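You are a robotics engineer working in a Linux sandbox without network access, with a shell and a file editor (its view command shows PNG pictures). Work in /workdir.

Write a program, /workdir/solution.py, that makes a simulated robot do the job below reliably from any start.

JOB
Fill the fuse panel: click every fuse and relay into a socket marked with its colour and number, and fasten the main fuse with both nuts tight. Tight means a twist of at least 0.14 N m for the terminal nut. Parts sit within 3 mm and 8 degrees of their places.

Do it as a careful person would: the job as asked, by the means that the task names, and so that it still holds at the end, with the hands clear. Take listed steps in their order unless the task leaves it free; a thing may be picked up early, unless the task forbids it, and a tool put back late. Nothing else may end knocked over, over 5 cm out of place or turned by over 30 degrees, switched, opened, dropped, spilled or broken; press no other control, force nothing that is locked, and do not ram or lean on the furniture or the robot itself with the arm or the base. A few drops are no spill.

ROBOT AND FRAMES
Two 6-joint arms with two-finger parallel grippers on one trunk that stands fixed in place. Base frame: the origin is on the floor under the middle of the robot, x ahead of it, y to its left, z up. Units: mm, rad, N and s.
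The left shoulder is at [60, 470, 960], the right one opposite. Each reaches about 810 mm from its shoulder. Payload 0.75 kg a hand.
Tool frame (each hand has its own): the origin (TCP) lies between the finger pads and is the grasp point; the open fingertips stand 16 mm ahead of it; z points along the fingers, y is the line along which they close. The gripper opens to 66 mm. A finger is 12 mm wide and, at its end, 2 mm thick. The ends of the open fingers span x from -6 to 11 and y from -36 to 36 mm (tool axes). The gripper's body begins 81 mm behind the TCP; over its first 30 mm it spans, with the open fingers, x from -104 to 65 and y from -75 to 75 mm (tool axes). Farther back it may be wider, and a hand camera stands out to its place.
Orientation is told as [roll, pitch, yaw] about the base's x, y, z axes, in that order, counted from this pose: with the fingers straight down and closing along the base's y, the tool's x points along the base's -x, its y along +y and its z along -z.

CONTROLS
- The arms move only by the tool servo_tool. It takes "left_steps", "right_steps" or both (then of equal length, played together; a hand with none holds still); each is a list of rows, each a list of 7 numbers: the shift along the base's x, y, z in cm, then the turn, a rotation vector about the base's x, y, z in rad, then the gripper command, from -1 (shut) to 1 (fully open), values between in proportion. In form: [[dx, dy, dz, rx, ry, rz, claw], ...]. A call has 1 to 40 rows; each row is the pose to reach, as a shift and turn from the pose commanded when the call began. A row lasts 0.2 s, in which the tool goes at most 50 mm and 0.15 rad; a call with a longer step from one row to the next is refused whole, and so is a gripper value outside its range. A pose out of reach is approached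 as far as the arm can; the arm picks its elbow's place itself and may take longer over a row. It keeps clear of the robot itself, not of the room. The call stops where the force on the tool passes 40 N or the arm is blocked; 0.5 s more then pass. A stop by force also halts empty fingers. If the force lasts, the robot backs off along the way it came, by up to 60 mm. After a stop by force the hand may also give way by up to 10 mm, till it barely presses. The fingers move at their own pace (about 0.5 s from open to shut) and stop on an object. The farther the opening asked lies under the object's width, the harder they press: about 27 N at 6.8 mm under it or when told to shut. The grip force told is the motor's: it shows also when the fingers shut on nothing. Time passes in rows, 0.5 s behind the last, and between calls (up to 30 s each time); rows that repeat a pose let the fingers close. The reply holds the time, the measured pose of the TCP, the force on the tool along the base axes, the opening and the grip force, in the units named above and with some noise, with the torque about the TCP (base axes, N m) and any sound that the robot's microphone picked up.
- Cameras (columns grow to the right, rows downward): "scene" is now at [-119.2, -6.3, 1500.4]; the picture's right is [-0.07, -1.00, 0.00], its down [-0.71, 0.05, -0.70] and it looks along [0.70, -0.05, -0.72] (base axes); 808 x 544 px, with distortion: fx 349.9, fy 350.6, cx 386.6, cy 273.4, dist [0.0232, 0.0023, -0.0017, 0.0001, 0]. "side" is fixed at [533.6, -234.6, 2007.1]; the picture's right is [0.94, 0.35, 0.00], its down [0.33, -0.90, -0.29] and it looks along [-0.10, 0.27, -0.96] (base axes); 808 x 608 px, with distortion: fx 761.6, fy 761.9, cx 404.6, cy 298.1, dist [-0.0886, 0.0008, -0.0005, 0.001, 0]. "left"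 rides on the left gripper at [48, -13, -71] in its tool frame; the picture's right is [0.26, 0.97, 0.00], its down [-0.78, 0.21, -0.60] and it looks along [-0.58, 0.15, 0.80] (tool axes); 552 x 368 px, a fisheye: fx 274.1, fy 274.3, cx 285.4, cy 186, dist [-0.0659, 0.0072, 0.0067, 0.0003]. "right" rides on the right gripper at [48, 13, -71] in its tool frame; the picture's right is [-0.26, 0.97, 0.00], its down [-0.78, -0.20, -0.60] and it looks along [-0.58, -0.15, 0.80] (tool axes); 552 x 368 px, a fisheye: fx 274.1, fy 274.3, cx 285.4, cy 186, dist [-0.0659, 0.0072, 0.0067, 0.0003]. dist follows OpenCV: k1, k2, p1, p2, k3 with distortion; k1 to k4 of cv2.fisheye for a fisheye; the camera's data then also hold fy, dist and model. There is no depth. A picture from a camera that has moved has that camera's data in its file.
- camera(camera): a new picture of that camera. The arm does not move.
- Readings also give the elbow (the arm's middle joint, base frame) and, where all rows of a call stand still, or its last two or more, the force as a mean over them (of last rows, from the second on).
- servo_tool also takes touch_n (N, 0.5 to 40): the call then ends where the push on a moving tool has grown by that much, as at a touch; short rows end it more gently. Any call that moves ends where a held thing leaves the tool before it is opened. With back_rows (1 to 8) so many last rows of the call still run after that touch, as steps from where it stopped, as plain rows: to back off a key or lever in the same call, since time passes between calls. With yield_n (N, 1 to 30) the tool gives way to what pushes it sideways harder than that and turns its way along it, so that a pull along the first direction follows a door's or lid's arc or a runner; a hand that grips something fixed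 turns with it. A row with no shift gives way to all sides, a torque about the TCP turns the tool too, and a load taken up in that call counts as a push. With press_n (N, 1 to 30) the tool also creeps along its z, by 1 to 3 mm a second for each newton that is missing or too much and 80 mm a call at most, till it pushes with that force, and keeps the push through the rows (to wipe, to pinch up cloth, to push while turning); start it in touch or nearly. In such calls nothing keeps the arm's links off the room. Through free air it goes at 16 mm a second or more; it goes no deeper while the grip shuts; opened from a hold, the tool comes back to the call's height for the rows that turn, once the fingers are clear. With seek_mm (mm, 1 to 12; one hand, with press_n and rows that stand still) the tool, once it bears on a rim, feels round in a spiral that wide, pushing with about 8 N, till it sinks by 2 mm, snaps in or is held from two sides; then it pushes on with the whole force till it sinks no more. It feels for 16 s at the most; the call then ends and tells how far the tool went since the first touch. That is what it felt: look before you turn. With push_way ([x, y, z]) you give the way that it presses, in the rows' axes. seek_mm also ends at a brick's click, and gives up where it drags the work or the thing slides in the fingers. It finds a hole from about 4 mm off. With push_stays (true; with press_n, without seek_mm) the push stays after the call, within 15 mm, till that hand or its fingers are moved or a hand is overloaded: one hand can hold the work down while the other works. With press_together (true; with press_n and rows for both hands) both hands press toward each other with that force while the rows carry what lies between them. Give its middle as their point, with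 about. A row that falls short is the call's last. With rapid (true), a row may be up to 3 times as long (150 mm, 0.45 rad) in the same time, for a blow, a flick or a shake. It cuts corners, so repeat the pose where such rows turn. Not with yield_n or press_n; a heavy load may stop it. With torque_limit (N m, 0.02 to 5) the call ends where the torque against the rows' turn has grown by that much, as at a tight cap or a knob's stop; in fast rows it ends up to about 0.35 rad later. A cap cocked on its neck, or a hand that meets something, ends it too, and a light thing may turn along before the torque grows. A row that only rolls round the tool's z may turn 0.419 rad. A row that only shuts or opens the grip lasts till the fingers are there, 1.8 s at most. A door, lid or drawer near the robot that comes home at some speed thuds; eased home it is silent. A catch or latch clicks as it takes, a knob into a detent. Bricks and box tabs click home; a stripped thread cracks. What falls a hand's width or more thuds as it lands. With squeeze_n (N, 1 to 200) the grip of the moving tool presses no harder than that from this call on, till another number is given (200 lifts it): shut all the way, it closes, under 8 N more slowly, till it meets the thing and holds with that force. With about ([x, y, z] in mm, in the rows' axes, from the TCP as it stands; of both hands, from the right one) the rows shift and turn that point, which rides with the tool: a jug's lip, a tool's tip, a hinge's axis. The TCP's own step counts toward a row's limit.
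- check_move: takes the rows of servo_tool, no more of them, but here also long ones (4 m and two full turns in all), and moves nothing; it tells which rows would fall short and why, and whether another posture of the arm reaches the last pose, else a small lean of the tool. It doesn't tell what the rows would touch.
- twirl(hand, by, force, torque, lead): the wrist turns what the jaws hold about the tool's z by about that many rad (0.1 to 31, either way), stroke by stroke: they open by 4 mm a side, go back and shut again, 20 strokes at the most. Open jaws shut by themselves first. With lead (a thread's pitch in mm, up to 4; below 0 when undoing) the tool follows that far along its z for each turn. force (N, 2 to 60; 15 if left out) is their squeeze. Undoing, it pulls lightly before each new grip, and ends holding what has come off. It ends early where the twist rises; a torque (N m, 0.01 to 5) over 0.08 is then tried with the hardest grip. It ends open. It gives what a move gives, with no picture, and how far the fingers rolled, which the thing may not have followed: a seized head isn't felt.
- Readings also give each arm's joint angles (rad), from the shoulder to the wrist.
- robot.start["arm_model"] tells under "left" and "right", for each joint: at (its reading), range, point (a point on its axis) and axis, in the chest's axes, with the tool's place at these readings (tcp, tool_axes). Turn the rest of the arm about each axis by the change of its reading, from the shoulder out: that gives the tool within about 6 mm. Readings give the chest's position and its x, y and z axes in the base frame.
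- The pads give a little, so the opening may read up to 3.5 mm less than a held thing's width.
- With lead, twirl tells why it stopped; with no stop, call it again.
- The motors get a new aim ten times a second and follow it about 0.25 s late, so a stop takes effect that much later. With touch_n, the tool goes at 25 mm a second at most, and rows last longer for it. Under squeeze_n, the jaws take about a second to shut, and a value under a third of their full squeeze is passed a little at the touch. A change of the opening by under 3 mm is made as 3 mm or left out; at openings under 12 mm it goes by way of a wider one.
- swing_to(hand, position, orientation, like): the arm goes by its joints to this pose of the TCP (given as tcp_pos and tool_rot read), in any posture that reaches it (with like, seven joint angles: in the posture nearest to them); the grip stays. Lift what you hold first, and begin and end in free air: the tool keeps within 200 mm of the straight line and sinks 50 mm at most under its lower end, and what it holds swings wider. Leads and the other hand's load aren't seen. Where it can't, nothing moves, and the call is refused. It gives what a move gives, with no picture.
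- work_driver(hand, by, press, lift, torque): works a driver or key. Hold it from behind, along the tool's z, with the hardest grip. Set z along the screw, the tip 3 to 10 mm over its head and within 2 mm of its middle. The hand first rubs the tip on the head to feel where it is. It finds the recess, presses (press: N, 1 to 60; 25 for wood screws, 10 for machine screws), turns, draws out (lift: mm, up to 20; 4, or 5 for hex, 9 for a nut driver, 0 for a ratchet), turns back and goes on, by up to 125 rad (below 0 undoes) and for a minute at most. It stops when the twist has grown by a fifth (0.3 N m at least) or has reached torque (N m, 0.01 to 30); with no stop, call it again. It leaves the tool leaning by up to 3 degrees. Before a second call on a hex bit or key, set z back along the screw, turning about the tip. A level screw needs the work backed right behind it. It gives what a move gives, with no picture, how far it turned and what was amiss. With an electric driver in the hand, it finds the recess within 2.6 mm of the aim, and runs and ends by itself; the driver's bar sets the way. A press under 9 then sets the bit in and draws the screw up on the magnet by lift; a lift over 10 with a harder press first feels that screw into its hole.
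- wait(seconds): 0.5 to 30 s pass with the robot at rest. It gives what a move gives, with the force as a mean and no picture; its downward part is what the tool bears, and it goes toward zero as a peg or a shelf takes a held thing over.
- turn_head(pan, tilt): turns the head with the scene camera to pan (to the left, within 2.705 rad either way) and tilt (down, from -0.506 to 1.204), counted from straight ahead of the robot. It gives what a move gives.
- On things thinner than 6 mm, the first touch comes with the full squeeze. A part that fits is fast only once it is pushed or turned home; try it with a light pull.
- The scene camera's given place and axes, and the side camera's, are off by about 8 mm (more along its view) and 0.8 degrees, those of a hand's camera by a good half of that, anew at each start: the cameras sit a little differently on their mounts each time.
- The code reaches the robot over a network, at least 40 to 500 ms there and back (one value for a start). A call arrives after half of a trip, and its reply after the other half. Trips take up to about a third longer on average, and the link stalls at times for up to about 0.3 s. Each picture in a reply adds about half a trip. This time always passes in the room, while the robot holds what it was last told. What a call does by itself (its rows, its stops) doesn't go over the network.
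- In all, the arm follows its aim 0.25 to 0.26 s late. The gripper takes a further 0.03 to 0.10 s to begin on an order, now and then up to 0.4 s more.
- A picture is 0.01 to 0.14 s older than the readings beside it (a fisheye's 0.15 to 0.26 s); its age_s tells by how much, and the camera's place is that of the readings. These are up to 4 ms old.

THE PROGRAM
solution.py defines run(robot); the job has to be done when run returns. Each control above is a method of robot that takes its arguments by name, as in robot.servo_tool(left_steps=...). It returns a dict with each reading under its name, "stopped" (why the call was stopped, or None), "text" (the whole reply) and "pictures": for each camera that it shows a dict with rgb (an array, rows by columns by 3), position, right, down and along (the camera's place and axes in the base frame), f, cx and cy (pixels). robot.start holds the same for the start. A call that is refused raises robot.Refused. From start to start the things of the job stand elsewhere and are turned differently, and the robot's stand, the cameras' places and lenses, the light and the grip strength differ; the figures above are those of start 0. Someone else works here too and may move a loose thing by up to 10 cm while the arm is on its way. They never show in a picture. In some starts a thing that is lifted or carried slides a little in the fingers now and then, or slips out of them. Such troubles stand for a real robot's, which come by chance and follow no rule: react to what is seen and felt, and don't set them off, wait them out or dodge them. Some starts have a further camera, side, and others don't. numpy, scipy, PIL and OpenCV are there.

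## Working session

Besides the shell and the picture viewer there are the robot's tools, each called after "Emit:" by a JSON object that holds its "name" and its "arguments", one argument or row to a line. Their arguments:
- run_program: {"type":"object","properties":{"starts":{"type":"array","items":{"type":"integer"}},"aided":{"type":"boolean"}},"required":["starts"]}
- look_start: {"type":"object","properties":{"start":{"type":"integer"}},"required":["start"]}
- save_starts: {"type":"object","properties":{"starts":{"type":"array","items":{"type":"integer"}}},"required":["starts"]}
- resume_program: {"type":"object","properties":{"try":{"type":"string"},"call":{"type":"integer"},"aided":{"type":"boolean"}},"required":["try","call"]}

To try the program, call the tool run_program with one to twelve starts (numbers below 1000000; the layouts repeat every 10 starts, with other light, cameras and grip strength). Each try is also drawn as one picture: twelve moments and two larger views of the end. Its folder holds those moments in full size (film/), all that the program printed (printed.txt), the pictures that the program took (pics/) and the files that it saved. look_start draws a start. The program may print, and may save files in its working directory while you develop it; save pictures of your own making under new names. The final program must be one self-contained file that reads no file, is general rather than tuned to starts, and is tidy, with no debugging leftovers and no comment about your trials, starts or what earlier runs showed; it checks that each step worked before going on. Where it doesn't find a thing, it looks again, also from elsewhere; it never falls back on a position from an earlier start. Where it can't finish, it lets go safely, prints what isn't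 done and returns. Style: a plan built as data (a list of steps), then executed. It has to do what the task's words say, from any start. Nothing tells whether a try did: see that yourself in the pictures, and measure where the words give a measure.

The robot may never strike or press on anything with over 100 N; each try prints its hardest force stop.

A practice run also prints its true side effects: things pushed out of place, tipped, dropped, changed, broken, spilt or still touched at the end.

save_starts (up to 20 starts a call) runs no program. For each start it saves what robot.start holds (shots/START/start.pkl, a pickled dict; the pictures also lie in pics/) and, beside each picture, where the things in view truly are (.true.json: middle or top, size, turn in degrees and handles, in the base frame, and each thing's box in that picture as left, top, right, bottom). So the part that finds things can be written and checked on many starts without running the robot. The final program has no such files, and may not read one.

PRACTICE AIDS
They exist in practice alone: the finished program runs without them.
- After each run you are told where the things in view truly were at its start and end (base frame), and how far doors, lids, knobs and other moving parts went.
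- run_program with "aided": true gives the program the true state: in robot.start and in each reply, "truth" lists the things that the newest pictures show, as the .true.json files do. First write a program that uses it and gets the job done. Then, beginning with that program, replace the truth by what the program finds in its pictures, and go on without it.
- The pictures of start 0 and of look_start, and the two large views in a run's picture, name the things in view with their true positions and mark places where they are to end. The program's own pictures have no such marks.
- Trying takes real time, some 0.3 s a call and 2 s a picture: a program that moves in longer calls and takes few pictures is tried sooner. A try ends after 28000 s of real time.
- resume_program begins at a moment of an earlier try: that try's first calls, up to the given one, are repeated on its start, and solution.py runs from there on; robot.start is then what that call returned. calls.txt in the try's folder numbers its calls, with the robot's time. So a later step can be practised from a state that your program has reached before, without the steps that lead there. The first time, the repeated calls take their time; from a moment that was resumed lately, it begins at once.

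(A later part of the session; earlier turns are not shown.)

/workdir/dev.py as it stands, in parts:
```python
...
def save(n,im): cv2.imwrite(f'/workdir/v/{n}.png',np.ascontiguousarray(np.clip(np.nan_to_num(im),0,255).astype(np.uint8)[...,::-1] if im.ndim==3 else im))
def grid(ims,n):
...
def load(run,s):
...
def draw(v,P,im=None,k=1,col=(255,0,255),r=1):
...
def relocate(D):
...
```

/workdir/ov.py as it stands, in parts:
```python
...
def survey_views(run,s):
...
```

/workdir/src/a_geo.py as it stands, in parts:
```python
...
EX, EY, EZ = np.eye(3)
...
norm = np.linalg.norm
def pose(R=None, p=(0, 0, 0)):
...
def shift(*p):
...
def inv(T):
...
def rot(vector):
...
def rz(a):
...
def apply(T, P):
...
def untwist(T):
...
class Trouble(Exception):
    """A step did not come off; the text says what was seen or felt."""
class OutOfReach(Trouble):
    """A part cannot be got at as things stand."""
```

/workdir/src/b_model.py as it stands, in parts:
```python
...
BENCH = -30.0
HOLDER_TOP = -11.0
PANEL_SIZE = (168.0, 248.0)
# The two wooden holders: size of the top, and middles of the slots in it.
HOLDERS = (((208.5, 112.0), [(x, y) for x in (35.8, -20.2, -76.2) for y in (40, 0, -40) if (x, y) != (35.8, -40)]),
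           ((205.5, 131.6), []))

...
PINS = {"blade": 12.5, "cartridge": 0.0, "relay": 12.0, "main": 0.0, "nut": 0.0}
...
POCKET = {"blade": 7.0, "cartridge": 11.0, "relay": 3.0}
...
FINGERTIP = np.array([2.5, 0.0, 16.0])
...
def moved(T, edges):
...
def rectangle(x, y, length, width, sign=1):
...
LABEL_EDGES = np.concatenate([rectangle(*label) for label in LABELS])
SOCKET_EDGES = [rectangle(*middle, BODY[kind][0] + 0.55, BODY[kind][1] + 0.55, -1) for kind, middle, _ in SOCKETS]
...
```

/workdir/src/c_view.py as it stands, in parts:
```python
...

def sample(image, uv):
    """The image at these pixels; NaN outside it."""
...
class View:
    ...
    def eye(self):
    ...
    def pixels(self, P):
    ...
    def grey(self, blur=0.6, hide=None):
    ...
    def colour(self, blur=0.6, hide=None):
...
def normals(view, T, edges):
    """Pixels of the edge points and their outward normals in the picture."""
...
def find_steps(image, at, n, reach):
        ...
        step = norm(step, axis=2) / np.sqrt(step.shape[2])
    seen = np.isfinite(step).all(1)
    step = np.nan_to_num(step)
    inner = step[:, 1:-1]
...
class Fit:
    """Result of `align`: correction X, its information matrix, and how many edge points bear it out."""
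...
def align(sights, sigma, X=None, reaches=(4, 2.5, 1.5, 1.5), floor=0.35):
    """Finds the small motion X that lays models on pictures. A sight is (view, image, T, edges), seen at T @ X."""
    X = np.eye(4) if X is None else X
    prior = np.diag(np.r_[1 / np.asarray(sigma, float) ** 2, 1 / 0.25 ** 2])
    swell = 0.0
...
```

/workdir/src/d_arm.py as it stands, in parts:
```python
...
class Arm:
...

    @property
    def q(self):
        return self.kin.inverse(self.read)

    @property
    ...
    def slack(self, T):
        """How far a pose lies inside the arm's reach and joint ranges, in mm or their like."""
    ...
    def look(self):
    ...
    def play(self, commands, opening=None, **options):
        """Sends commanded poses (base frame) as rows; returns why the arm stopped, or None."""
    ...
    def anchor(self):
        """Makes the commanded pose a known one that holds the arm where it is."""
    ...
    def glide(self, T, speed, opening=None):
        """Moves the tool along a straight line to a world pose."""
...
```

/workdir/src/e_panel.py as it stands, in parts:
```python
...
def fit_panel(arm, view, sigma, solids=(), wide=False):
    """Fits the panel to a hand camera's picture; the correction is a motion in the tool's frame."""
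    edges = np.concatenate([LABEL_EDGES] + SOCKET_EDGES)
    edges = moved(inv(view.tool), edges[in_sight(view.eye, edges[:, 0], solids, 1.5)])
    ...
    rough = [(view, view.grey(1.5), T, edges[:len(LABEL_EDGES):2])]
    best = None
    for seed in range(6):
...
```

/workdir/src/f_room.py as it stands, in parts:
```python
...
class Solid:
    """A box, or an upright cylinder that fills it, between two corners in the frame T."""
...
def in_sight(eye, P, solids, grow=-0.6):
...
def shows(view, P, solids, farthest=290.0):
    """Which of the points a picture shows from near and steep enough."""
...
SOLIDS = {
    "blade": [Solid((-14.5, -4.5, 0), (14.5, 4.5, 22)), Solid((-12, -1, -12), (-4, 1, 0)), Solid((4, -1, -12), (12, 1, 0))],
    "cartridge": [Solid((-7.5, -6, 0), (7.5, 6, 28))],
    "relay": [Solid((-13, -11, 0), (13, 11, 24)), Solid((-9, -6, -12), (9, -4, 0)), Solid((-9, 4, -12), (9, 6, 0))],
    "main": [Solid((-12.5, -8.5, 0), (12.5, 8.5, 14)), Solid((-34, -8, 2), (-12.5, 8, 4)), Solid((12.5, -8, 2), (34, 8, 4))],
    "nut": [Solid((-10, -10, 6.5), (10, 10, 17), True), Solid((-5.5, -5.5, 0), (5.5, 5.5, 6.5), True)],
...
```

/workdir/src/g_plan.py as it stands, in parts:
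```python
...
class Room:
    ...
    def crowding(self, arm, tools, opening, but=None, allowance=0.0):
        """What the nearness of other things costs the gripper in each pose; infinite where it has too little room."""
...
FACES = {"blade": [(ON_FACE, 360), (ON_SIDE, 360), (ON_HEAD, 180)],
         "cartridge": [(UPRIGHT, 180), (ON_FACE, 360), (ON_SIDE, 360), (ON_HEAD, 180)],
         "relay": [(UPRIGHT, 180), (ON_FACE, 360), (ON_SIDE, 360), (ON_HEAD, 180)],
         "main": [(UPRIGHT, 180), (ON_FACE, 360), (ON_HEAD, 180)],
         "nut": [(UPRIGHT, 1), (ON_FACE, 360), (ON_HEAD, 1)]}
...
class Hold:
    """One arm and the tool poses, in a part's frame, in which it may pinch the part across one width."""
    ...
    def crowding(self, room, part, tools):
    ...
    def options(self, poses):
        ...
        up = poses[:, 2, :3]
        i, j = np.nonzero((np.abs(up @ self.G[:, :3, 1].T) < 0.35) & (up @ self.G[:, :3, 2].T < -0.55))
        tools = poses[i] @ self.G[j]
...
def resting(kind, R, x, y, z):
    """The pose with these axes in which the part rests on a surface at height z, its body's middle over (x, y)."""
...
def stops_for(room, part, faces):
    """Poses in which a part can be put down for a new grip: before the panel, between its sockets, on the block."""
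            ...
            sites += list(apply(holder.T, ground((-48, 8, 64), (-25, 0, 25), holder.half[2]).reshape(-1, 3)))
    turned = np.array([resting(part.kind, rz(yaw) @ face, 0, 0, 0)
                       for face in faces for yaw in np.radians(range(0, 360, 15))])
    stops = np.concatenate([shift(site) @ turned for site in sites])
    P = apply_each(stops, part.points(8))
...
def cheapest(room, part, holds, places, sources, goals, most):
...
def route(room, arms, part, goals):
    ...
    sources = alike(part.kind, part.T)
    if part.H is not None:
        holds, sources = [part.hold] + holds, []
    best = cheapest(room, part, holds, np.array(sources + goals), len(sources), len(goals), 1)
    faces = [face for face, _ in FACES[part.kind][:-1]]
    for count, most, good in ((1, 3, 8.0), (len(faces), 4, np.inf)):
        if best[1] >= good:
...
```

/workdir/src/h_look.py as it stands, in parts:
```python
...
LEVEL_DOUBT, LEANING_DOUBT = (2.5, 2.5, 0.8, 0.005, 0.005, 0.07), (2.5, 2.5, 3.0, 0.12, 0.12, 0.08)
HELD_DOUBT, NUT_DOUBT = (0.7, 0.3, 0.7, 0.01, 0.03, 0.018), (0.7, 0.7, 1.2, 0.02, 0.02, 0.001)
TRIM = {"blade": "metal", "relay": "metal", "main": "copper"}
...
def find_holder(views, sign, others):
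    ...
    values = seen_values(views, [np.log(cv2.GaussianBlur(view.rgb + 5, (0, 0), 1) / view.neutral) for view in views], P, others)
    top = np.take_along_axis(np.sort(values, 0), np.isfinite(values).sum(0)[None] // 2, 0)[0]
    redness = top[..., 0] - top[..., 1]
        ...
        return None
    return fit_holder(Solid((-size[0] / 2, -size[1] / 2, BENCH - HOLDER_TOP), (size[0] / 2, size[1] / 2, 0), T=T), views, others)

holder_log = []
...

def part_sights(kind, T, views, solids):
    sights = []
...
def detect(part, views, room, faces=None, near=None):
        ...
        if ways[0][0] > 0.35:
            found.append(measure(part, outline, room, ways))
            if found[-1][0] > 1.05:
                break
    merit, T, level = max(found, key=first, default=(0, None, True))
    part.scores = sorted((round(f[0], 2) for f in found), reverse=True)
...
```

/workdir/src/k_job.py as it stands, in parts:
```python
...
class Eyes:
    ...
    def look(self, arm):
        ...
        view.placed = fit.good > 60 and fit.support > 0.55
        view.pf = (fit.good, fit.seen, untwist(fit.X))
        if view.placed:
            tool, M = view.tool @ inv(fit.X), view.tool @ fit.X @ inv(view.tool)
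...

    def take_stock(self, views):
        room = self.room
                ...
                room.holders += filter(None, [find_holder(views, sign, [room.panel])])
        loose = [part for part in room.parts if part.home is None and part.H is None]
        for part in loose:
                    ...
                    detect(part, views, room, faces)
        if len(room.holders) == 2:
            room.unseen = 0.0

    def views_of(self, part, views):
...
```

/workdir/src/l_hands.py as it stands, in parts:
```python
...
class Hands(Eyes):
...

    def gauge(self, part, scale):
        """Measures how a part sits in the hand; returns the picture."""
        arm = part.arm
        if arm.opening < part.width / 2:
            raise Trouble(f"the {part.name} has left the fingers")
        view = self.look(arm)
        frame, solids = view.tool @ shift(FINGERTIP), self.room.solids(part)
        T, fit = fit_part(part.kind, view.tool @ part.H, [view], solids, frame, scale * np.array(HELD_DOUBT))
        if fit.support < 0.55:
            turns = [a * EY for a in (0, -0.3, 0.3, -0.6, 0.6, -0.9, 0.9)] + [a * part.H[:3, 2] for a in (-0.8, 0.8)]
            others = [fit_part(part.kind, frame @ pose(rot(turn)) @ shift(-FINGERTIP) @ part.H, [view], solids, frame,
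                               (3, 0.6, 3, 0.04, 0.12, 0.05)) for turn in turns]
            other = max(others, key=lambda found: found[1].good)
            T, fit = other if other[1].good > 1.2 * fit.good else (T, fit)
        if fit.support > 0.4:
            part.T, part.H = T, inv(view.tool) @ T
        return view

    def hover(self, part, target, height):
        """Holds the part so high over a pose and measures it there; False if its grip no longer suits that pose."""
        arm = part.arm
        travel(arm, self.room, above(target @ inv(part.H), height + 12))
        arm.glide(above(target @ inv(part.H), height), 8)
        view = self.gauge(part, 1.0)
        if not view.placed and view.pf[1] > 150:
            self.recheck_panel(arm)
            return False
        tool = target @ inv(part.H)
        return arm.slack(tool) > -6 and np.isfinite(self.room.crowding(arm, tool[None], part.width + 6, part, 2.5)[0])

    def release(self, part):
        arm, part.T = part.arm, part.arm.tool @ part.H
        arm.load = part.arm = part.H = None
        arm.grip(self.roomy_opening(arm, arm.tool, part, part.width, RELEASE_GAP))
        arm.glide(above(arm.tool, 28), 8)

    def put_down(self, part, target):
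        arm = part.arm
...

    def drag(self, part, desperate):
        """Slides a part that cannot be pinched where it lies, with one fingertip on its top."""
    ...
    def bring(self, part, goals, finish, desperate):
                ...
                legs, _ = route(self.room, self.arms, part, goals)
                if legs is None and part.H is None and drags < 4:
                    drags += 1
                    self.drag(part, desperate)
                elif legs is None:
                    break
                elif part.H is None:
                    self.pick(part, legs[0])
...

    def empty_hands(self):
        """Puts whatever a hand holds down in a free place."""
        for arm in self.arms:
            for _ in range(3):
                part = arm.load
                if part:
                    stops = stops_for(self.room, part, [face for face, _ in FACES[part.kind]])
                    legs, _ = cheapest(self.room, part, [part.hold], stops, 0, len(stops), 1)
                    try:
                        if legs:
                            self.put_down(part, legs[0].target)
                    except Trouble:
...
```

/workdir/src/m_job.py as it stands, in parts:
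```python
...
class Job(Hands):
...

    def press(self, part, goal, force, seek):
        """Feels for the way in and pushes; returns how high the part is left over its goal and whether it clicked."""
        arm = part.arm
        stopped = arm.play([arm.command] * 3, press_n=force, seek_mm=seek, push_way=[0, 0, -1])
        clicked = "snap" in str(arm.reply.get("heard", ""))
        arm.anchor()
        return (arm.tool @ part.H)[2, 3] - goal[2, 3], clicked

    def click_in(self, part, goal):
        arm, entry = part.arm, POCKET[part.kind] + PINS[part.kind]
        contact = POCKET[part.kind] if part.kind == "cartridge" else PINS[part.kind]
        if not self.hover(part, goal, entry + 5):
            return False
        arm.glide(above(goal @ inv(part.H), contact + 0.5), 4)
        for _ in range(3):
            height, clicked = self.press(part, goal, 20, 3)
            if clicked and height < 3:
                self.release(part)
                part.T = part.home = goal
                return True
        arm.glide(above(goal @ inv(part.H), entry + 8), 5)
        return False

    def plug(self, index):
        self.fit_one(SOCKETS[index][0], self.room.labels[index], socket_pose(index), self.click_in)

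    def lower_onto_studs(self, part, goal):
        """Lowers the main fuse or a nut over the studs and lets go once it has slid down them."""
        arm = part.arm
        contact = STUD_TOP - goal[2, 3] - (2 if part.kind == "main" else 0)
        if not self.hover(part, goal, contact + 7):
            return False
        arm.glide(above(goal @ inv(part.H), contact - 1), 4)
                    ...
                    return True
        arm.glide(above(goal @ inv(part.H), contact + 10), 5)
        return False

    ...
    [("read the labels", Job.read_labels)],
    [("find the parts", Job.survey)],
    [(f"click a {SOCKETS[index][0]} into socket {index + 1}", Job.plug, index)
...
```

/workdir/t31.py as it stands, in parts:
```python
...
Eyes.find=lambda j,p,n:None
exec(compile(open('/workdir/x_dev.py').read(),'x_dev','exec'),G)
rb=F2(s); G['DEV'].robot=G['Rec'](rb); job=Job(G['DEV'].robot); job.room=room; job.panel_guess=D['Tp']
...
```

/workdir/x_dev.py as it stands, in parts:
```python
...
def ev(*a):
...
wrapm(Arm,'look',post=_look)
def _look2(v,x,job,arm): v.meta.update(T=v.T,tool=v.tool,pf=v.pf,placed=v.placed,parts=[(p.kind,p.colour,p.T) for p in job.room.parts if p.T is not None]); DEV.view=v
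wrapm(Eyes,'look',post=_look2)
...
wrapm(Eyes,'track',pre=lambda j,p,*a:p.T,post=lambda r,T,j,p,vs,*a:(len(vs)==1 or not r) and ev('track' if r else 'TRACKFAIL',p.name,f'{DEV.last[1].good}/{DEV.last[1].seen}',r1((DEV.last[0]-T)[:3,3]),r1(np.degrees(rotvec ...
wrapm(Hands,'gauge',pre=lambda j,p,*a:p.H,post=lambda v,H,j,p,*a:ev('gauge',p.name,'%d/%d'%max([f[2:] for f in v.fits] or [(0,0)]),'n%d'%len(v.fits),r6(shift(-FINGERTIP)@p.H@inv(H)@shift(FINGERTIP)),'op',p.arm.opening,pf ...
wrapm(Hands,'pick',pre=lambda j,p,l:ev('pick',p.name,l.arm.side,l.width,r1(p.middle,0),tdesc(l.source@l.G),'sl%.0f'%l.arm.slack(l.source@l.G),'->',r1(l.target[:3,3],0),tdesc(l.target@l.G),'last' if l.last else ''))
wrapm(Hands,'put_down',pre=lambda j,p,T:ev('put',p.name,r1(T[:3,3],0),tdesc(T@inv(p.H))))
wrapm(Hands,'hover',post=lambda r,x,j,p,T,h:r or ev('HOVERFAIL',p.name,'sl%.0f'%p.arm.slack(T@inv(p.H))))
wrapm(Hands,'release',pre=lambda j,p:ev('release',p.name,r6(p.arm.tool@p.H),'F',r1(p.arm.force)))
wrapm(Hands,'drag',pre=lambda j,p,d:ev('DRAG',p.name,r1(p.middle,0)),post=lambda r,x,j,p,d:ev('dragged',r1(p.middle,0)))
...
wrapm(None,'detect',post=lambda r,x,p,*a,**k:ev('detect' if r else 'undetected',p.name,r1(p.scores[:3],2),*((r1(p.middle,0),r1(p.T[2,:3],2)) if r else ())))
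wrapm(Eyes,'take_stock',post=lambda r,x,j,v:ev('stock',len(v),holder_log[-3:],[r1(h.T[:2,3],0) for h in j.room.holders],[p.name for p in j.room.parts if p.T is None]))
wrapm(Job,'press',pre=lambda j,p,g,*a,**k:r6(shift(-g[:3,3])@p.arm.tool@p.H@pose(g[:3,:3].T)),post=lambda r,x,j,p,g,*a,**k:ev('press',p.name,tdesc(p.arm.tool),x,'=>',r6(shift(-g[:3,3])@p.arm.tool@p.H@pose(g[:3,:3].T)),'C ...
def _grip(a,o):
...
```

View /workdir/v/o.png

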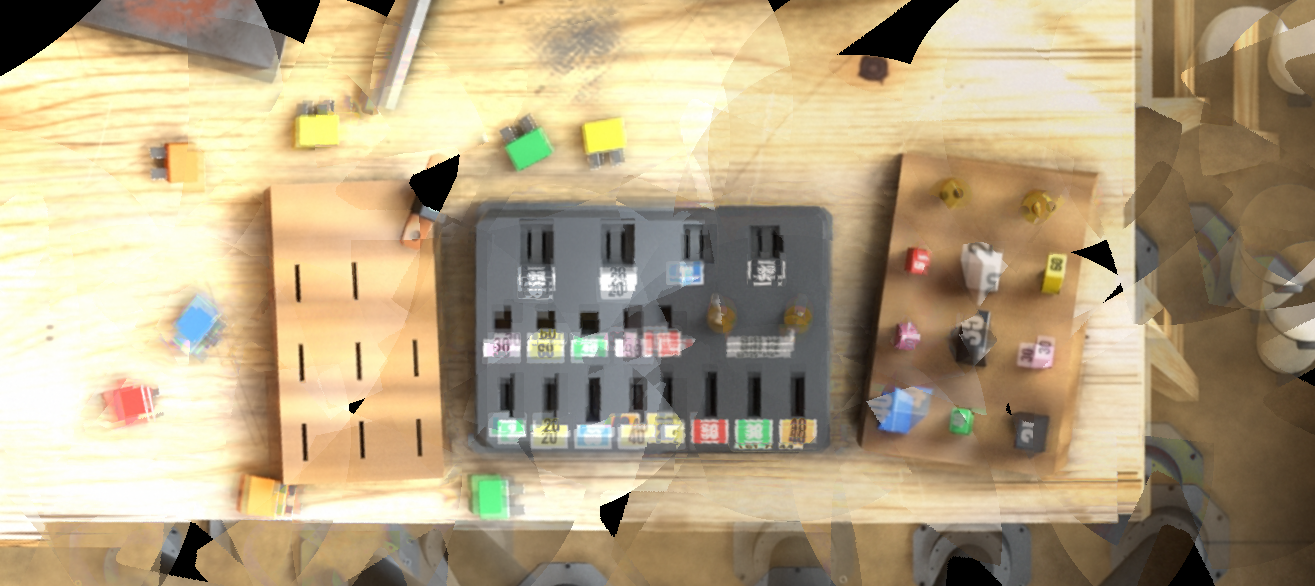

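```bash
cd /workdir && cat > t32.py <<'E'
from ov import *
import dev
V=survey_views(13,4); room=Room()
old=dev.fit_holder
def fh(holder,views,others):
    T, edges, sights = holder.T @ shift(0, 0, holder.half[2]), rectangle(0, 0, *2 * holder.half[:2]), []
    for view in views:
        visible = shows(view, apply(T, edges[:, 0]), others)
        if visible.sum() > 8: sights.append((view, view.colour(0.8), view.T @ T, edges[visible]))
    fit = align(sights, (1.5, 1.5, 0.01, 1e-4, 1e-4, 0.015), floor=0.2); print(fit.good,fit.seen,untwist(fit.X),T[:3,3])
    ims=[]
    for v,_,_,e in sorted(sights,key=lambda s:-len(s[3]))[:4]: ims.append(draw(v,apply(T@fit.X,e[:,0]),k=1.5))
    save('o',grid(ims,2))
dev.fit_holder=fh
find_holder(V,-1,[room.panel])
E
python t32.py
```

```text
206 717 [ 1.02992054 -0.27267177 -0.00202309  0.0000112  -0.00001033 -0.00060805] [  12. -224.  -11.]
```

View /workdir/v/o.png

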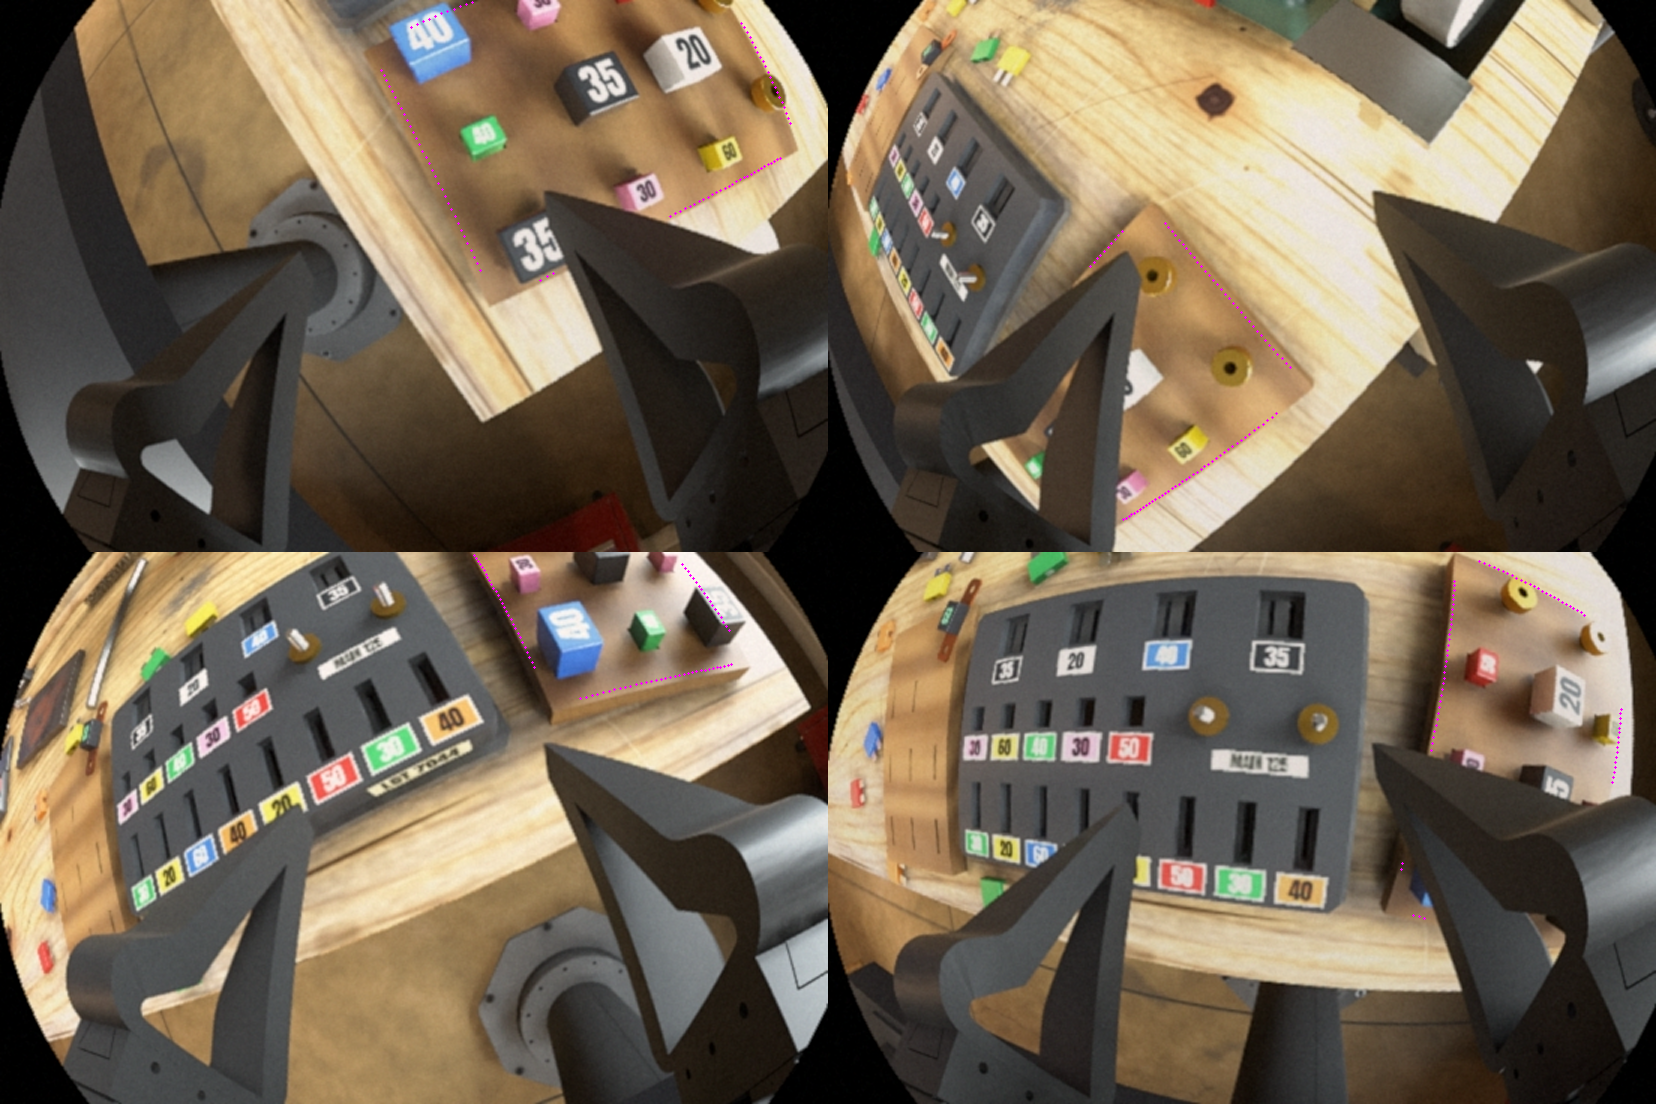

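```bash
cd /workdir && cat t20.py; cat > t33.py <<'E'
from t20 import *
import dev
for s in range(10):
    D=load(12,s); relocate(D); V=[v for v in D['V'] if v.tag!='cal']; room=Room(); out=[]
    for sign in (1,-1):
        got=[]; dev.fit_holder=lambda h,v,o:(got.append(h),h)[1]
        h=find_holder(V,sign,[room.panel]); T=h.T@shift(0,0,h.half[2]); res=[]
        for k,sg in ((0,-1),(0,1),(1,-1),(1,1)):
            ds=np.arange(-8,8.1,.25); P=np.zeros((len(ds),40,3)); P[...,k]=sg*(h.half[k]+ds[:,None]); P[...,1-k]=np.linspace(-.8,.8,40)*h.half[1-k]; W=apply(T,P); acc=[]
            for v in V:
                ok=shows(v,W,[room.panel]).all(0); x=sample(v.colour(.6),v.pixels(W)); g=norm(x[4:]-x[:-4],axis=2)[:,ok]; acc.append(np.minimum(g,1.5))
            g=np.nanmean(np.concatenate(acc,1),1); res.append(ds[2:-2][g.argmax()]+h.half[k])
        out.append(f'{res[0]+res[1]:.1f} x {res[2]+res[3]:.1f} off {(res[1]-res[0])/2:.1f},{(res[3]-res[2])/2:.1f}')
    print(s,out,flush=True)
E
python t33.py 2>&1 | tail -12
```

```text
from dev import *
import os
def scene(s):
    D=load(12,s); V=D['V']; room=Room(); S=[v for v in V if v.tag=='survey']; f=f'/tmp/h{s}.pkl'
    if not os.path.exists(f): pickle.dump((read_labels([v for v in V if v.tag=='cal']),[(H.T,H.half) for H in (find_holder([v for v in S if (v.h=='left')==(sign>0)],sign,[room.panel]) for sign in(1,-1))]),open(f,'wb'))
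    room.labels,hs=pickle.load(open(f,'rb')); room.holders=[Solid(-h,h,T=T) for T,h in hs]; return D,S,room
if __name__=='__main__':
  for s in map(int,sys.argv[1:]):
    D,S,room=scene(s); P,_=true_parts(s); t=time.time(); out=[]
    for name in dict.fromkeys(p.name for p in P):
        Q=[p for p in P if p.name==name]; r=detect(Q[0].kind,Q[0].colour,S,room,faces=1); o=[]
        for (sc,T),_ in r[:len(Q)+1]:
            d=min(norm(Part(Q[0].kind,'',T).middle[:2]-q.middle[:2]) for q in Q); o.append(f'{sc:.2f}'+('' if d<9 else f'x{d:.0f}'))
        out.append(name[:2]+name.split()[1][:2]+' '+'/'.join(o))
    print(s,round(time.time()-t),'; '.join(out))
def full(s):
    D,S,room=scene(s)
    for d in pickle.load(open(f'/workdir/v/parts{s}.pkl','rb')): p=Part(d['kind'],d['colour']); p.T,p.level=d['T'],d['level']; room.parts.append(p)
    room.unseen=0; return D,S,room
0 ['210.8 x 112.2 off 0.6,-0.6', '209.8 x 138.8 off 2.6,3.1']
1 ['210.0 x 112.2 off 0.5,-0.4', '210.8 x 133.8 off -1.4,-0.9']
2 ['211.2 x 112.5 off 0.4,-0.5', '211.5 x 131.8 off -3.2,-0.4']
3 ['210.5 x 112.2 off 0.2,-0.4', '207.8 x 137.1 off -0.1,2.2']
4 ['210.2 x 112.5 off -0.1,0.8', '209.5 x 133.3 off 0.8,-0.4']
5 ['210.5 x 112.2 off 0.5,-0.4', '207.0 x 134.3 off 0.8,0.4']
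6 ['210.5 x 111.8 off 0.5,0.1', '210.5 x 134.3 off -3.0,0.1']
7 ['210.2 x 111.8 off 0.4,-0.6', '208.2 x 134.1 off -0.4,0.2']
8 ['210.2 x 112.5 off -0.1,-0.2', '206.8 x 134.1 off -0.4,0.2']
9 ['210.2 x 112.5 off 0.4,-0.5', '207.5 x 133.3 off -0.5,-1.1']
```

```bash
cd /workdir && python - <<'E'
import re
def sub(f,a,b,n=1):
    s=open(f).read(); assert s.count(a)>=1,(f,a); open(f,'w').write(s.replace(a,b) if n==0 else s.replace(a,b,n))
open('ed.py','w').write('''def sub(f,a,b):
    f='/workdir/'+(f if '/' in f or f.endswith('.py') else 'src/'+f+'.py'); s=open(f).read(); assert s.count(a)==1,(f,s.count(a),a); open(f,'w').write(s.replace(a,b))
def between(f,a,b,new):
    f='/workdir/'+(f if '/' in f or f.endswith('.py') else 'src/'+f+'.py'); s=open(f).read(); assert s.count(a)==1,(f,s.count(a),a); i=s.index(a); j=len(s) if b is None else s.index(b,i+1); open(f,'w').write(s[:i]+new+s[j:])
''')
from ed import *
sub('b_model','PANEL_SIZE = (168.0, 248.0)\n','')
sub('b_model','((208.5, 112.0), [','((210.0, 112.0), [')
sub('b_model','((205.5, 131.6), [])','((210.0, 134.0), [])')
sub('c_view','''def sample(image, uv):''','''GLARE = np.sqrt(232 + 8)                    # the level of a feature image over which nothing can be told apart


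def sample(image, uv):''')
sub('c_view','''    seen = np.isfinite(step).all(1)
''','''    seen = np.isfinite(step).all(1) & (values.reshape(len(at), -1 if len(at) else 1) < GLARE).any(1)
''')
between('e_panel','''    edges = np.concatenate([LABEL_EDGES] + SOCKET_EDGES)''','''    best = None''','''    edges, T = np.concatenate([LABEL_EDGES] + SOCKET_EDGES), inv(arm.mount)
    at, n = normals(view, view.T, edges)
    resolved = ((view.pixels(edges[:, 0] + edges[:, 2]) - at) * n).sum(1) > 0.7
    use = resolved & in_sight(view.eye, edges[:, 0], solids, 1.5)
    edges = moved(inv(view.tool), edges)
    sights = [(view, view.grey(), T, edges[use])]
    if not wide:
        return align(sights, sigma, reaches=(3, 2, 1.5))
    rough = [(view, view.grey(1.5), T, edges[:len(LABEL_EDGES):2])]
''')
between('h_look','''    return fit_holder(Solid((-size[0]''','''def part_sights''','''    return fit_holder(Solid((-size[0] / 2, -size[1] / 2, BENCH - HOLDER_TOP), (size[0] / 2, size[1] / 2, 0), T=T), views, others)[0]


def fit_holder(holder, views, others):
    """The holder with the outline of its top laid on the pictures, and the fit."""
    T, edges, sights = holder.T @ shift(0, 0, holder.half[2]), rectangle(0, 0, *2 * holder.half[:2]), []
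    for view in views:
        visible = shows(view, apply(T, edges[:, 0]), others)
        sights.append((view, view.colour(0.8), view.T @ T, edges[visible]))
    fit = align(sights, (2.5, 2.5, 0.01, 1e-4, 1e-4, 0.02), reaches=(7, 5, 3, 2, 2), floor=0.2)
    return holder.at(T @ fit.X @ inv(T)), fit


''')
sub('c_view','''    X = np.eye(4) if X is None else X
    prior =''','''    X, sights = np.eye(4) if X is None else X, [sight for sight in sights if len(sight[3])]
    if not sights:
        return Fit(X, np.zeros((6, 6)), 0, 0)
    prior =''')
sub('c_view','values.reshape(len(at), -1 if len(at) else 1)','values.reshape(len(at), -1)')
E
cat > t34.py <<'E'
from t20 import *
import dev
for s in range(10):
    D=load(12,s); relocate(D); V=[v for v in D['V'] if v.tag!='cal']; room=Room(); out=[]
    for sign in (1,-1):
        h=find_holder(V,sign,[room.panel]); h2,fit=fit_holder(h,V,[room.panel]); _,bad=fit_holder(h.at(shift(14,11,0)),V,[room.panel])
        out.append(f'{h.T[:2,3].round(1)} {fit.good}/{fit.seen} {untwist(fit.X)[:2].round(1)} moved {bad.support:.2f}')
    print(s,out,flush=True)
E
python t34.py
```

```text
0 ['[  4.4 215.3] 617/688 [0. 0.] moved 0.26', '[   1.1 -218.1] 365/762 [0. 0.] moved 0.19']
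1 ['[  4.5 215.6] 471/584 [-0. -0.] moved 0.21', '[  46.8 -227.1] 401/726 [0. 0.] moved 0.16']
2 ['[  4.3 214.8] 297/660 [-0. -0.] moved 0.14', '[   0.1 -225. ] 339/842 [0.  0.1] moved 0.13']
3 ['[  4.1 215.8] 434/611 [0. 0.] moved 0.21', '[  -6.  -238.3] 257/832 [-0.1 -0. ] moved 0.13']
4 ['[ -2.3 210.6] 525/632 [0. 0.] moved 0.25', '[   9.2 -223.2] 468/822 [-0.  0.] moved 0.18']
5 ['[  4.4 215.5] 568/684 [ 0. -0.] moved 0.16', '[  -4.4 -217.2] 249/703 [ 0. -0.] moved 0.17']
6 ['[  4.6 216.2] 318/585 [ 0. -0.] moved 0.18', '[  57.  -228.1] 385/758 [0. 0.] moved 0.15']
7 ['[  4.3 215.6] 627/724 [0. 0.] moved 0.17', '[  84.5 -219.7] 422/747 [0. 0.] moved 0.19']
8 ['[  4.1 215.6] 666/749 [-0.  0.] moved 0.22', '[  30.  -207.7] 435/803 [-0. -0.] moved 0.14']
9 ['[  4.3 215.4] 671/775 [0. 0.] moved 0.16', '[  39.7 -231.1] 346/751 [ 0. -0.] moved 0.16']
```

```bash
cd /workdir && python - <<'E'
from ed import *
# holders
between('k_job','''    def take_stock(self, views):''','''        loose = [part for''','''    def find_parts(self):
        for distance in (190, 150):
            self.survey(distance=distance)
            if len(self.room.holders) == 2 and all(part.T is not None for part in self.room.parts):
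                break
        self.room.unseen = 0.0

    def check_holders(self, views):
        room, found = self.room, []
        for sign in (1, -1):
            holder = next((holder for holder in room.holders if holder.T[1, 3] * sign > 0), None)
            fitted, fit = fit_holder(holder, views, [room.panel]) if holder else (None, None)
            if holder is None or (fit.seen > 300 and fit.support < 0.28):
                holder = find_holder(views, sign, [room.panel]) or holder
            elif fit.good > 100:
                holder = fitted
            found += [holder] if holder else []
        room.holders = found

    def take_stock(self, views):
        room = self.room
        self.check_holders(views)
''')
sub('k_job','''        if len(room.holders) == 2:
            room.unseen = 0.0
''','')
sub('h_look','''    top = np.take_along_axis(''','''    if np.isfinite(values).any(0).mean() < 0.2:
        return None
    top = np.take_along_axis(''')
sub('m_job','Job.survey)','Job.find_parts)')
# detect: no overlap with known parts
sub('h_look','''            found.append(measure(part, outline, room, ways))
            if found[-1][0] > 1.05:
                break
''','''            merit, T, level = measure(part, outline, room, ways)
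            middle = (T @ SOLIDS[part.kind][0].T)[:3, 3]
            if all(other.solids()[0].distance(middle) > 2.5 for other in room.parts if other is not part and other.T is not None):
                found.append((merit, T, level))
                if merit > 1.05:
                    break
''')
# look
sub('k_job','''        view.pf = (fit.good, fit.seen, untwist(fit.X))
''','''        view.misplaced = fit.seen > 150 and fit.support < 0.35
''')
sub('x_dev.py','''def _look2(v,x,job,arm): v.meta''','''def _pf(r,x,arm,v,*a,**k):
    if not hasattr(v,'pf') or r.good>1.3*v.pf[0]: v.pf=(r.good,r.seen,untwist(r.X))
wrapm(None,'fit_panel',post=_pf)
def _look2(v,x,job,arm): v.meta''')
sub('x_dev.py',"ev('stock',len(v),holder_log[-3:],","ev('stock',len(v),")
# holds
sub('g_plan','''(up @ self.G[:, :3, 2].T < -0.55))''','''(up @ self.G[:, :3, 2].T < 0.04 * self.allowance - 0.55))''')
sub('f_room','''    @property
    def hold(self):
        return Hold(self.arm, [inv(self.H)], self.width, allowance=1.5)
''','''    def hold(self, allowance=1.5):
        return Hold(self.arm, [inv(self.H)], self.width, allowance=allowance)
''')
sub('g_plan','[part.hold] + holds','[part.hold()] + holds')
sub('g_plan','''    turned = np.array([resting(part.kind, rz(yaw) @ face, 0, 0, 0)
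                       for face in faces for yaw in np.radians(range(0, 360, 15))])
''','''    if part.H is not None:
        faces = faces + [face @ rz(np.pi) for face in faces if abs(face[2, 2]) < 0.9]
    turned = np.array([resting(part.kind, rz(yaw) @ face, 0, 0, 0)
                       for face in faces for yaw in np.radians(range(0, 360, 15))])
''')
sub('h_look','HELD_DOUBT, NUT_DOUBT = (0.7, 0.3, 0.7, 0.01, 0.03, 0.018), (0.7, 0.7, 1.2, 0.02, 0.02, 0.001)',
 'HELD_DOUBT, SLID_DOUBT = (0.5, 0.25, 0.5, 0.008, 0.004, 0.012), (3, 0.6, 3, 0.04, 0.12, 0.05)\nNUT_DOUBT = (0.7, 0.7, 1.2, 0.02, 0.02, 0.001)')
between('l_hands','''    def gauge(self, part, scale):''','''    def release(self, part):''','''    def gauge(self, part, scale):
        """Measures how a part sits in the hand, allowing for a slide in the fingers; returns the picture."""
        arm = part.arm
        if arm.opening < part.width / 2:
            raise Trouble(f"the {part.name} has left the fingers")
        view = self.look(arm)
        frame, solids = view.tool @ shift(FINGERTIP), self.room.solids(part)

        def fitted(turn, doubt):
            return fit_part(part.kind, frame @ pose(rot(turn)) @ shift(-FINGERTIP) @ part.H, [view], solids, frame, doubt)

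        T, fit = fitted(0 * EY, scale * np.array(HELD_DOUBT))
        turns = [0 * EY]
        if fit.support < 0.55:
            turns += [a * EY for a in (-0.3, 0.3, -0.6, 0.6, -0.9, 0.9)] + [a * part.H[:3, 2] for a in (-0.8, 0.8)]
        slid = max((fitted(turn, SLID_DOUBT) for turn in turns), key=lambda found: found[1].good)
        if slid[1].good > 1.25 * fit.good:
            T, fit = slid
        if fit.support > 0.4:
            part.T, part.H = T, inv(view.tool) @ T
        return view

    def hover(self, part, target, height, allowance=2.5):
        """Holds the part so high over a pose and measures it there; False if its grip no longer suits that pose."""
        arm = part.arm
        for again in (False, True):
            travel(arm, self.room, above(target @ inv(part.H), height + 12))
            arm.glide(above(target @ inv(part.H), height), 8)
            if not self.gauge(part, 1.0).misplaced or again:
                break
            self.recheck_panel(arm)
        tool = target @ inv(part.H)
        room_left = np.isfinite(self.room.crowding(arm, tool[None], part.width + 6, part, allowance)[0])
        return room_left and arm.slack(tool) > -3 * allowance

''')
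between('l_hands','''    def put_down(self, part, target):''','''    def drag(self''','''    def put_down(self, part, target, allowance=2.5):
        arm = part.arm
        if self.hover(part, target, 8 + allowance, allowance):
            arm.glide(above(target @ inv(part.H), -0.5), 4)
            if miss(arm, target @ inv(part.H))[2] > 1.5:
                arm.glide(above(target @ inv(part.H), -2), 3)
            if miss(arm, target @ inv(part.H))[2] > 2 + allowance:
                raise Trouble(f"something is in the way under the {part.name}")
            self.release(part)
            part.T, part.level = shift((part.T - target)[:3, 3] * (1, 1, 0)) @ target, True

    def set_aside(self, part):
        """Puts a held part down in any free place, with as much room for the fingers as its grip allows."""
        faces = [face for face, _ in FACES[part.kind]]
        for some, allowance in ((faces[:1], 1.5), (faces[:1], 4), (faces, 4), (faces, 7), ([part.T[:3, :3]], 12)):
            stops = stops_for(self.room, part, some)
            legs, _ = cheapest(self.room, part, [part.hold(allowance)], stops, 0, len(stops), 1)
            if legs:
                return self.put_down(part, legs[0].target, allowance + 2)
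        raise Trouble(f"there is no place to put the {part.name} down")

''')
sub('l_hands','''                if legs is None and part.H is None and drags < 4:
                    drags += 1
                    self.drag(part, desperate)
                elif legs is None:
                    break
''','''                if legs is None and part.H is not None:
                    self.set_aside(part)
                elif legs is None:
                    drags += 1
                    if drags > 4:
                        raise OutOfReach(f"the {part.name} does not come within reach")
                    self.drag(part, desperate)
''')
between('l_hands','''    def empty_hands(self):''',None,'''    def empty_hands(self):
        for arm, _ in itertools.product(self.arms, range(4)):
            part = arm.load
            if part:
                try:
                    self.set_aside(part)
                except Trouble:
                    self.back_off(part)


''')
between('m_job','''    def press(self, part, goal, force, seek):''','''    def plug(self''','''    def press(self, part, goal, force, seek):
        """Feels for the way in and pushes; returns how high the part is left over its goal and whether it clicked."""
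        arm = part.arm
        arm.play([arm.command] * 3, press_n=force, seek_mm=seek, push_way=[0, 0, -1])
        clicked = "snap" in str(arm.reply.get("heard", ""))
        arm.anchor()
        return (arm.tool @ part.H)[2, 3] - goal[2, 3], clicked

    def lift_off(self, part, goal, height):
        """Draws a part that has not gone in straight up again, and sees how the pushing has left it in the fingers."""
        arm = part.arm
        arm.glide(above(arm.tool, height + goal[2, 3] - (arm.tool @ part.H)[2, 3]), 5)
        self.gauge(part, 5.0)

    def click_in(self, part, goal):
        arm, entry = part.arm, POCKET[part.kind] + PINS[part.kind]
        contact = POCKET[part.kind] if part.kind == "cartridge" else PINS[part.kind]
        if not self.hover(part, goal, entry + 5):
            return False
        arm.glide(above(goal @ inv(part.H), contact + 0.5), 4)
        for force in (20, 20, 26):
            height, clicked = self.press(part, goal, force, 3)
            if clicked and height < 5:
                self.release(part)
                part.T = part.home = goal
                return True
            if height > contact - 3:
                break
        self.lift_off(part, goal, entry + 8)
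        return False

''')
sub('m_job','''        arm.glide(above(goal @ inv(part.H), contact + 10), 5)
''','''        self.lift_off(part, goal, contact + 10)
''')
sub('x_dev.py',"pre=lambda j,p,T:ev('put'","pre=lambda j,p,T,*a:ev('put'")
sub('x_dev.py',"post=lambda r,x,j,p,T,h:r or","post=lambda r,x,j,p,T,*h:r or")
sub('x_dev.py',"wrapm(Hands,'release'","wrapm(Hands,'set_aside',pre=lambda j,p:ev('ASIDE',p.name))\nwrapm(Job,'lift_off',pre=lambda j,p,*a:ev('LIFTOFF',p.name))\nwrapm(Hands,'release'")
sub('x_dev.py',"(DEV.robot.log[-2]['r']['stopped'] or '')[:110]","(DEV.robot.log[-2]['r']['stopped'] or '').split(': ',1)[-1].replace('it sank and bears again, or is held from two sides; the commanded pose is now the measured one','sank')[:70]")
sub('x_dev.py',"'%d/%d'%max([f[2:] for f in v.fits] or [(0,0)]),'n%d'%len(v.fits),","'%d/%d'%(v.fits or [(0,0,0,0)])[0][2:],'%d/%d'%max([f[2:] for f in v.fits[1:]] or [(0,0)]),'n%d'%len(v.fits),")
E
cat t31.py; tail -5 src/l_hands.py | cat -A | tail -4
```

```text
# executor flow with fake robot and mocked vision
from t20 import *
from fake import Fake
import dev,os
s=int(sys.argv[1]); D,S,room=full(s); os.makedirs('/tmp/fk',exist_ok=True); os.chdir('/tmp/fk')
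G=dev.__dict__
class F2(Fake):
    Refused=ValueError
    def servo_tool(s,**k):
        r=Fake.servo_tool(s,**k)
        for a in job.arms:
            if a.side+'_steps' in k and a.claw==-1: r[a.side+'_opening']=s.st[a.side+'_opening']=(a.load.width if a.load else W[0])-1.2; r[a.side+'_moment']=[0,0,.3]
            if 'press_n' in k and a.load:
                g=GOAL[0]@inv(a.load.H); s.T[a.side]=a.kin.forward(a.joints_for(g)); r=s.rep(); r['heard']='snap'
        return r
    def swing_to(s,**k): return s.rep()
W=[20];GOAL=[None]
G['fit_part']=lambda kind,T,*a,**k:((shift(0,0,-.4)@T if kind=='nut' and T[2,3]>7 and len(a)>3 and a[3] is NUT_DOUBT else T),Fit(np.eye(4),np.eye(6),100,100))
G['fit_panel']=lambda *a,**k:Fit(np.eye(4),np.eye(6),300,300)
Arm.lead=lambda s,q,w:0*q; Arm.learn=lambda s,w:None
_p=Hands.pick
def pk(j,p,l): W[0]=l.width; _p(j,p,l); W[0]=20
Hands.pick=pk
_q=Job.press
def pr(j,p,g,*a,**k): GOAL[0]=g; return _q(j,p,g,*a,**k)
Job.press=pr
Eyes.find=lambda j,p,n:None
exec(compile(open('/workdir/x_dev.py').read(),'x_dev','exec'),G)
rb=F2(s); G['DEV'].robot=G['Rec'](rb); job=Job(G['DEV'].robot); job.room=room; job.panel_guess=D['Tp']
for a in job.arms:
    st=D['arms'][a.side]
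    for k in('base','offsets','hand','mount'): setattr(a,k,getattr(st,k))
G['DEV'].done=[st[0] for stage in PLAN[:4] for st in stage]
def mk(r):
    job.robot=r
    for a in job.arms: a.robot=r
    return job
G['Job']=mk; G['checkpoint']=lambda j:None
G['run'](rb)
                self.release(part)$
                part.T = None$
$
$Traceback (most recent call last):
  File "<stdin>", line 55, in <module>
  File "/workdir/ed.py", line 2, in sub
    f='/workdir/'+(f if '/' in f or f.endswith('.py') else 'src/'+f+'.py'); s=open(f).read(); assert s.count(a)==1,(f,s.count(a),a); open(f,'w').write(s.replace(a,b))
                                                                                                     ^^^^^^^^^^^^^
AssertionError: ('/workdir/src/f_room.py', 0, '    @property\n    def hold(self):\n        return Hold(self.arm, [inv(self.H)], self.width, allowance=1.5)\n')
```

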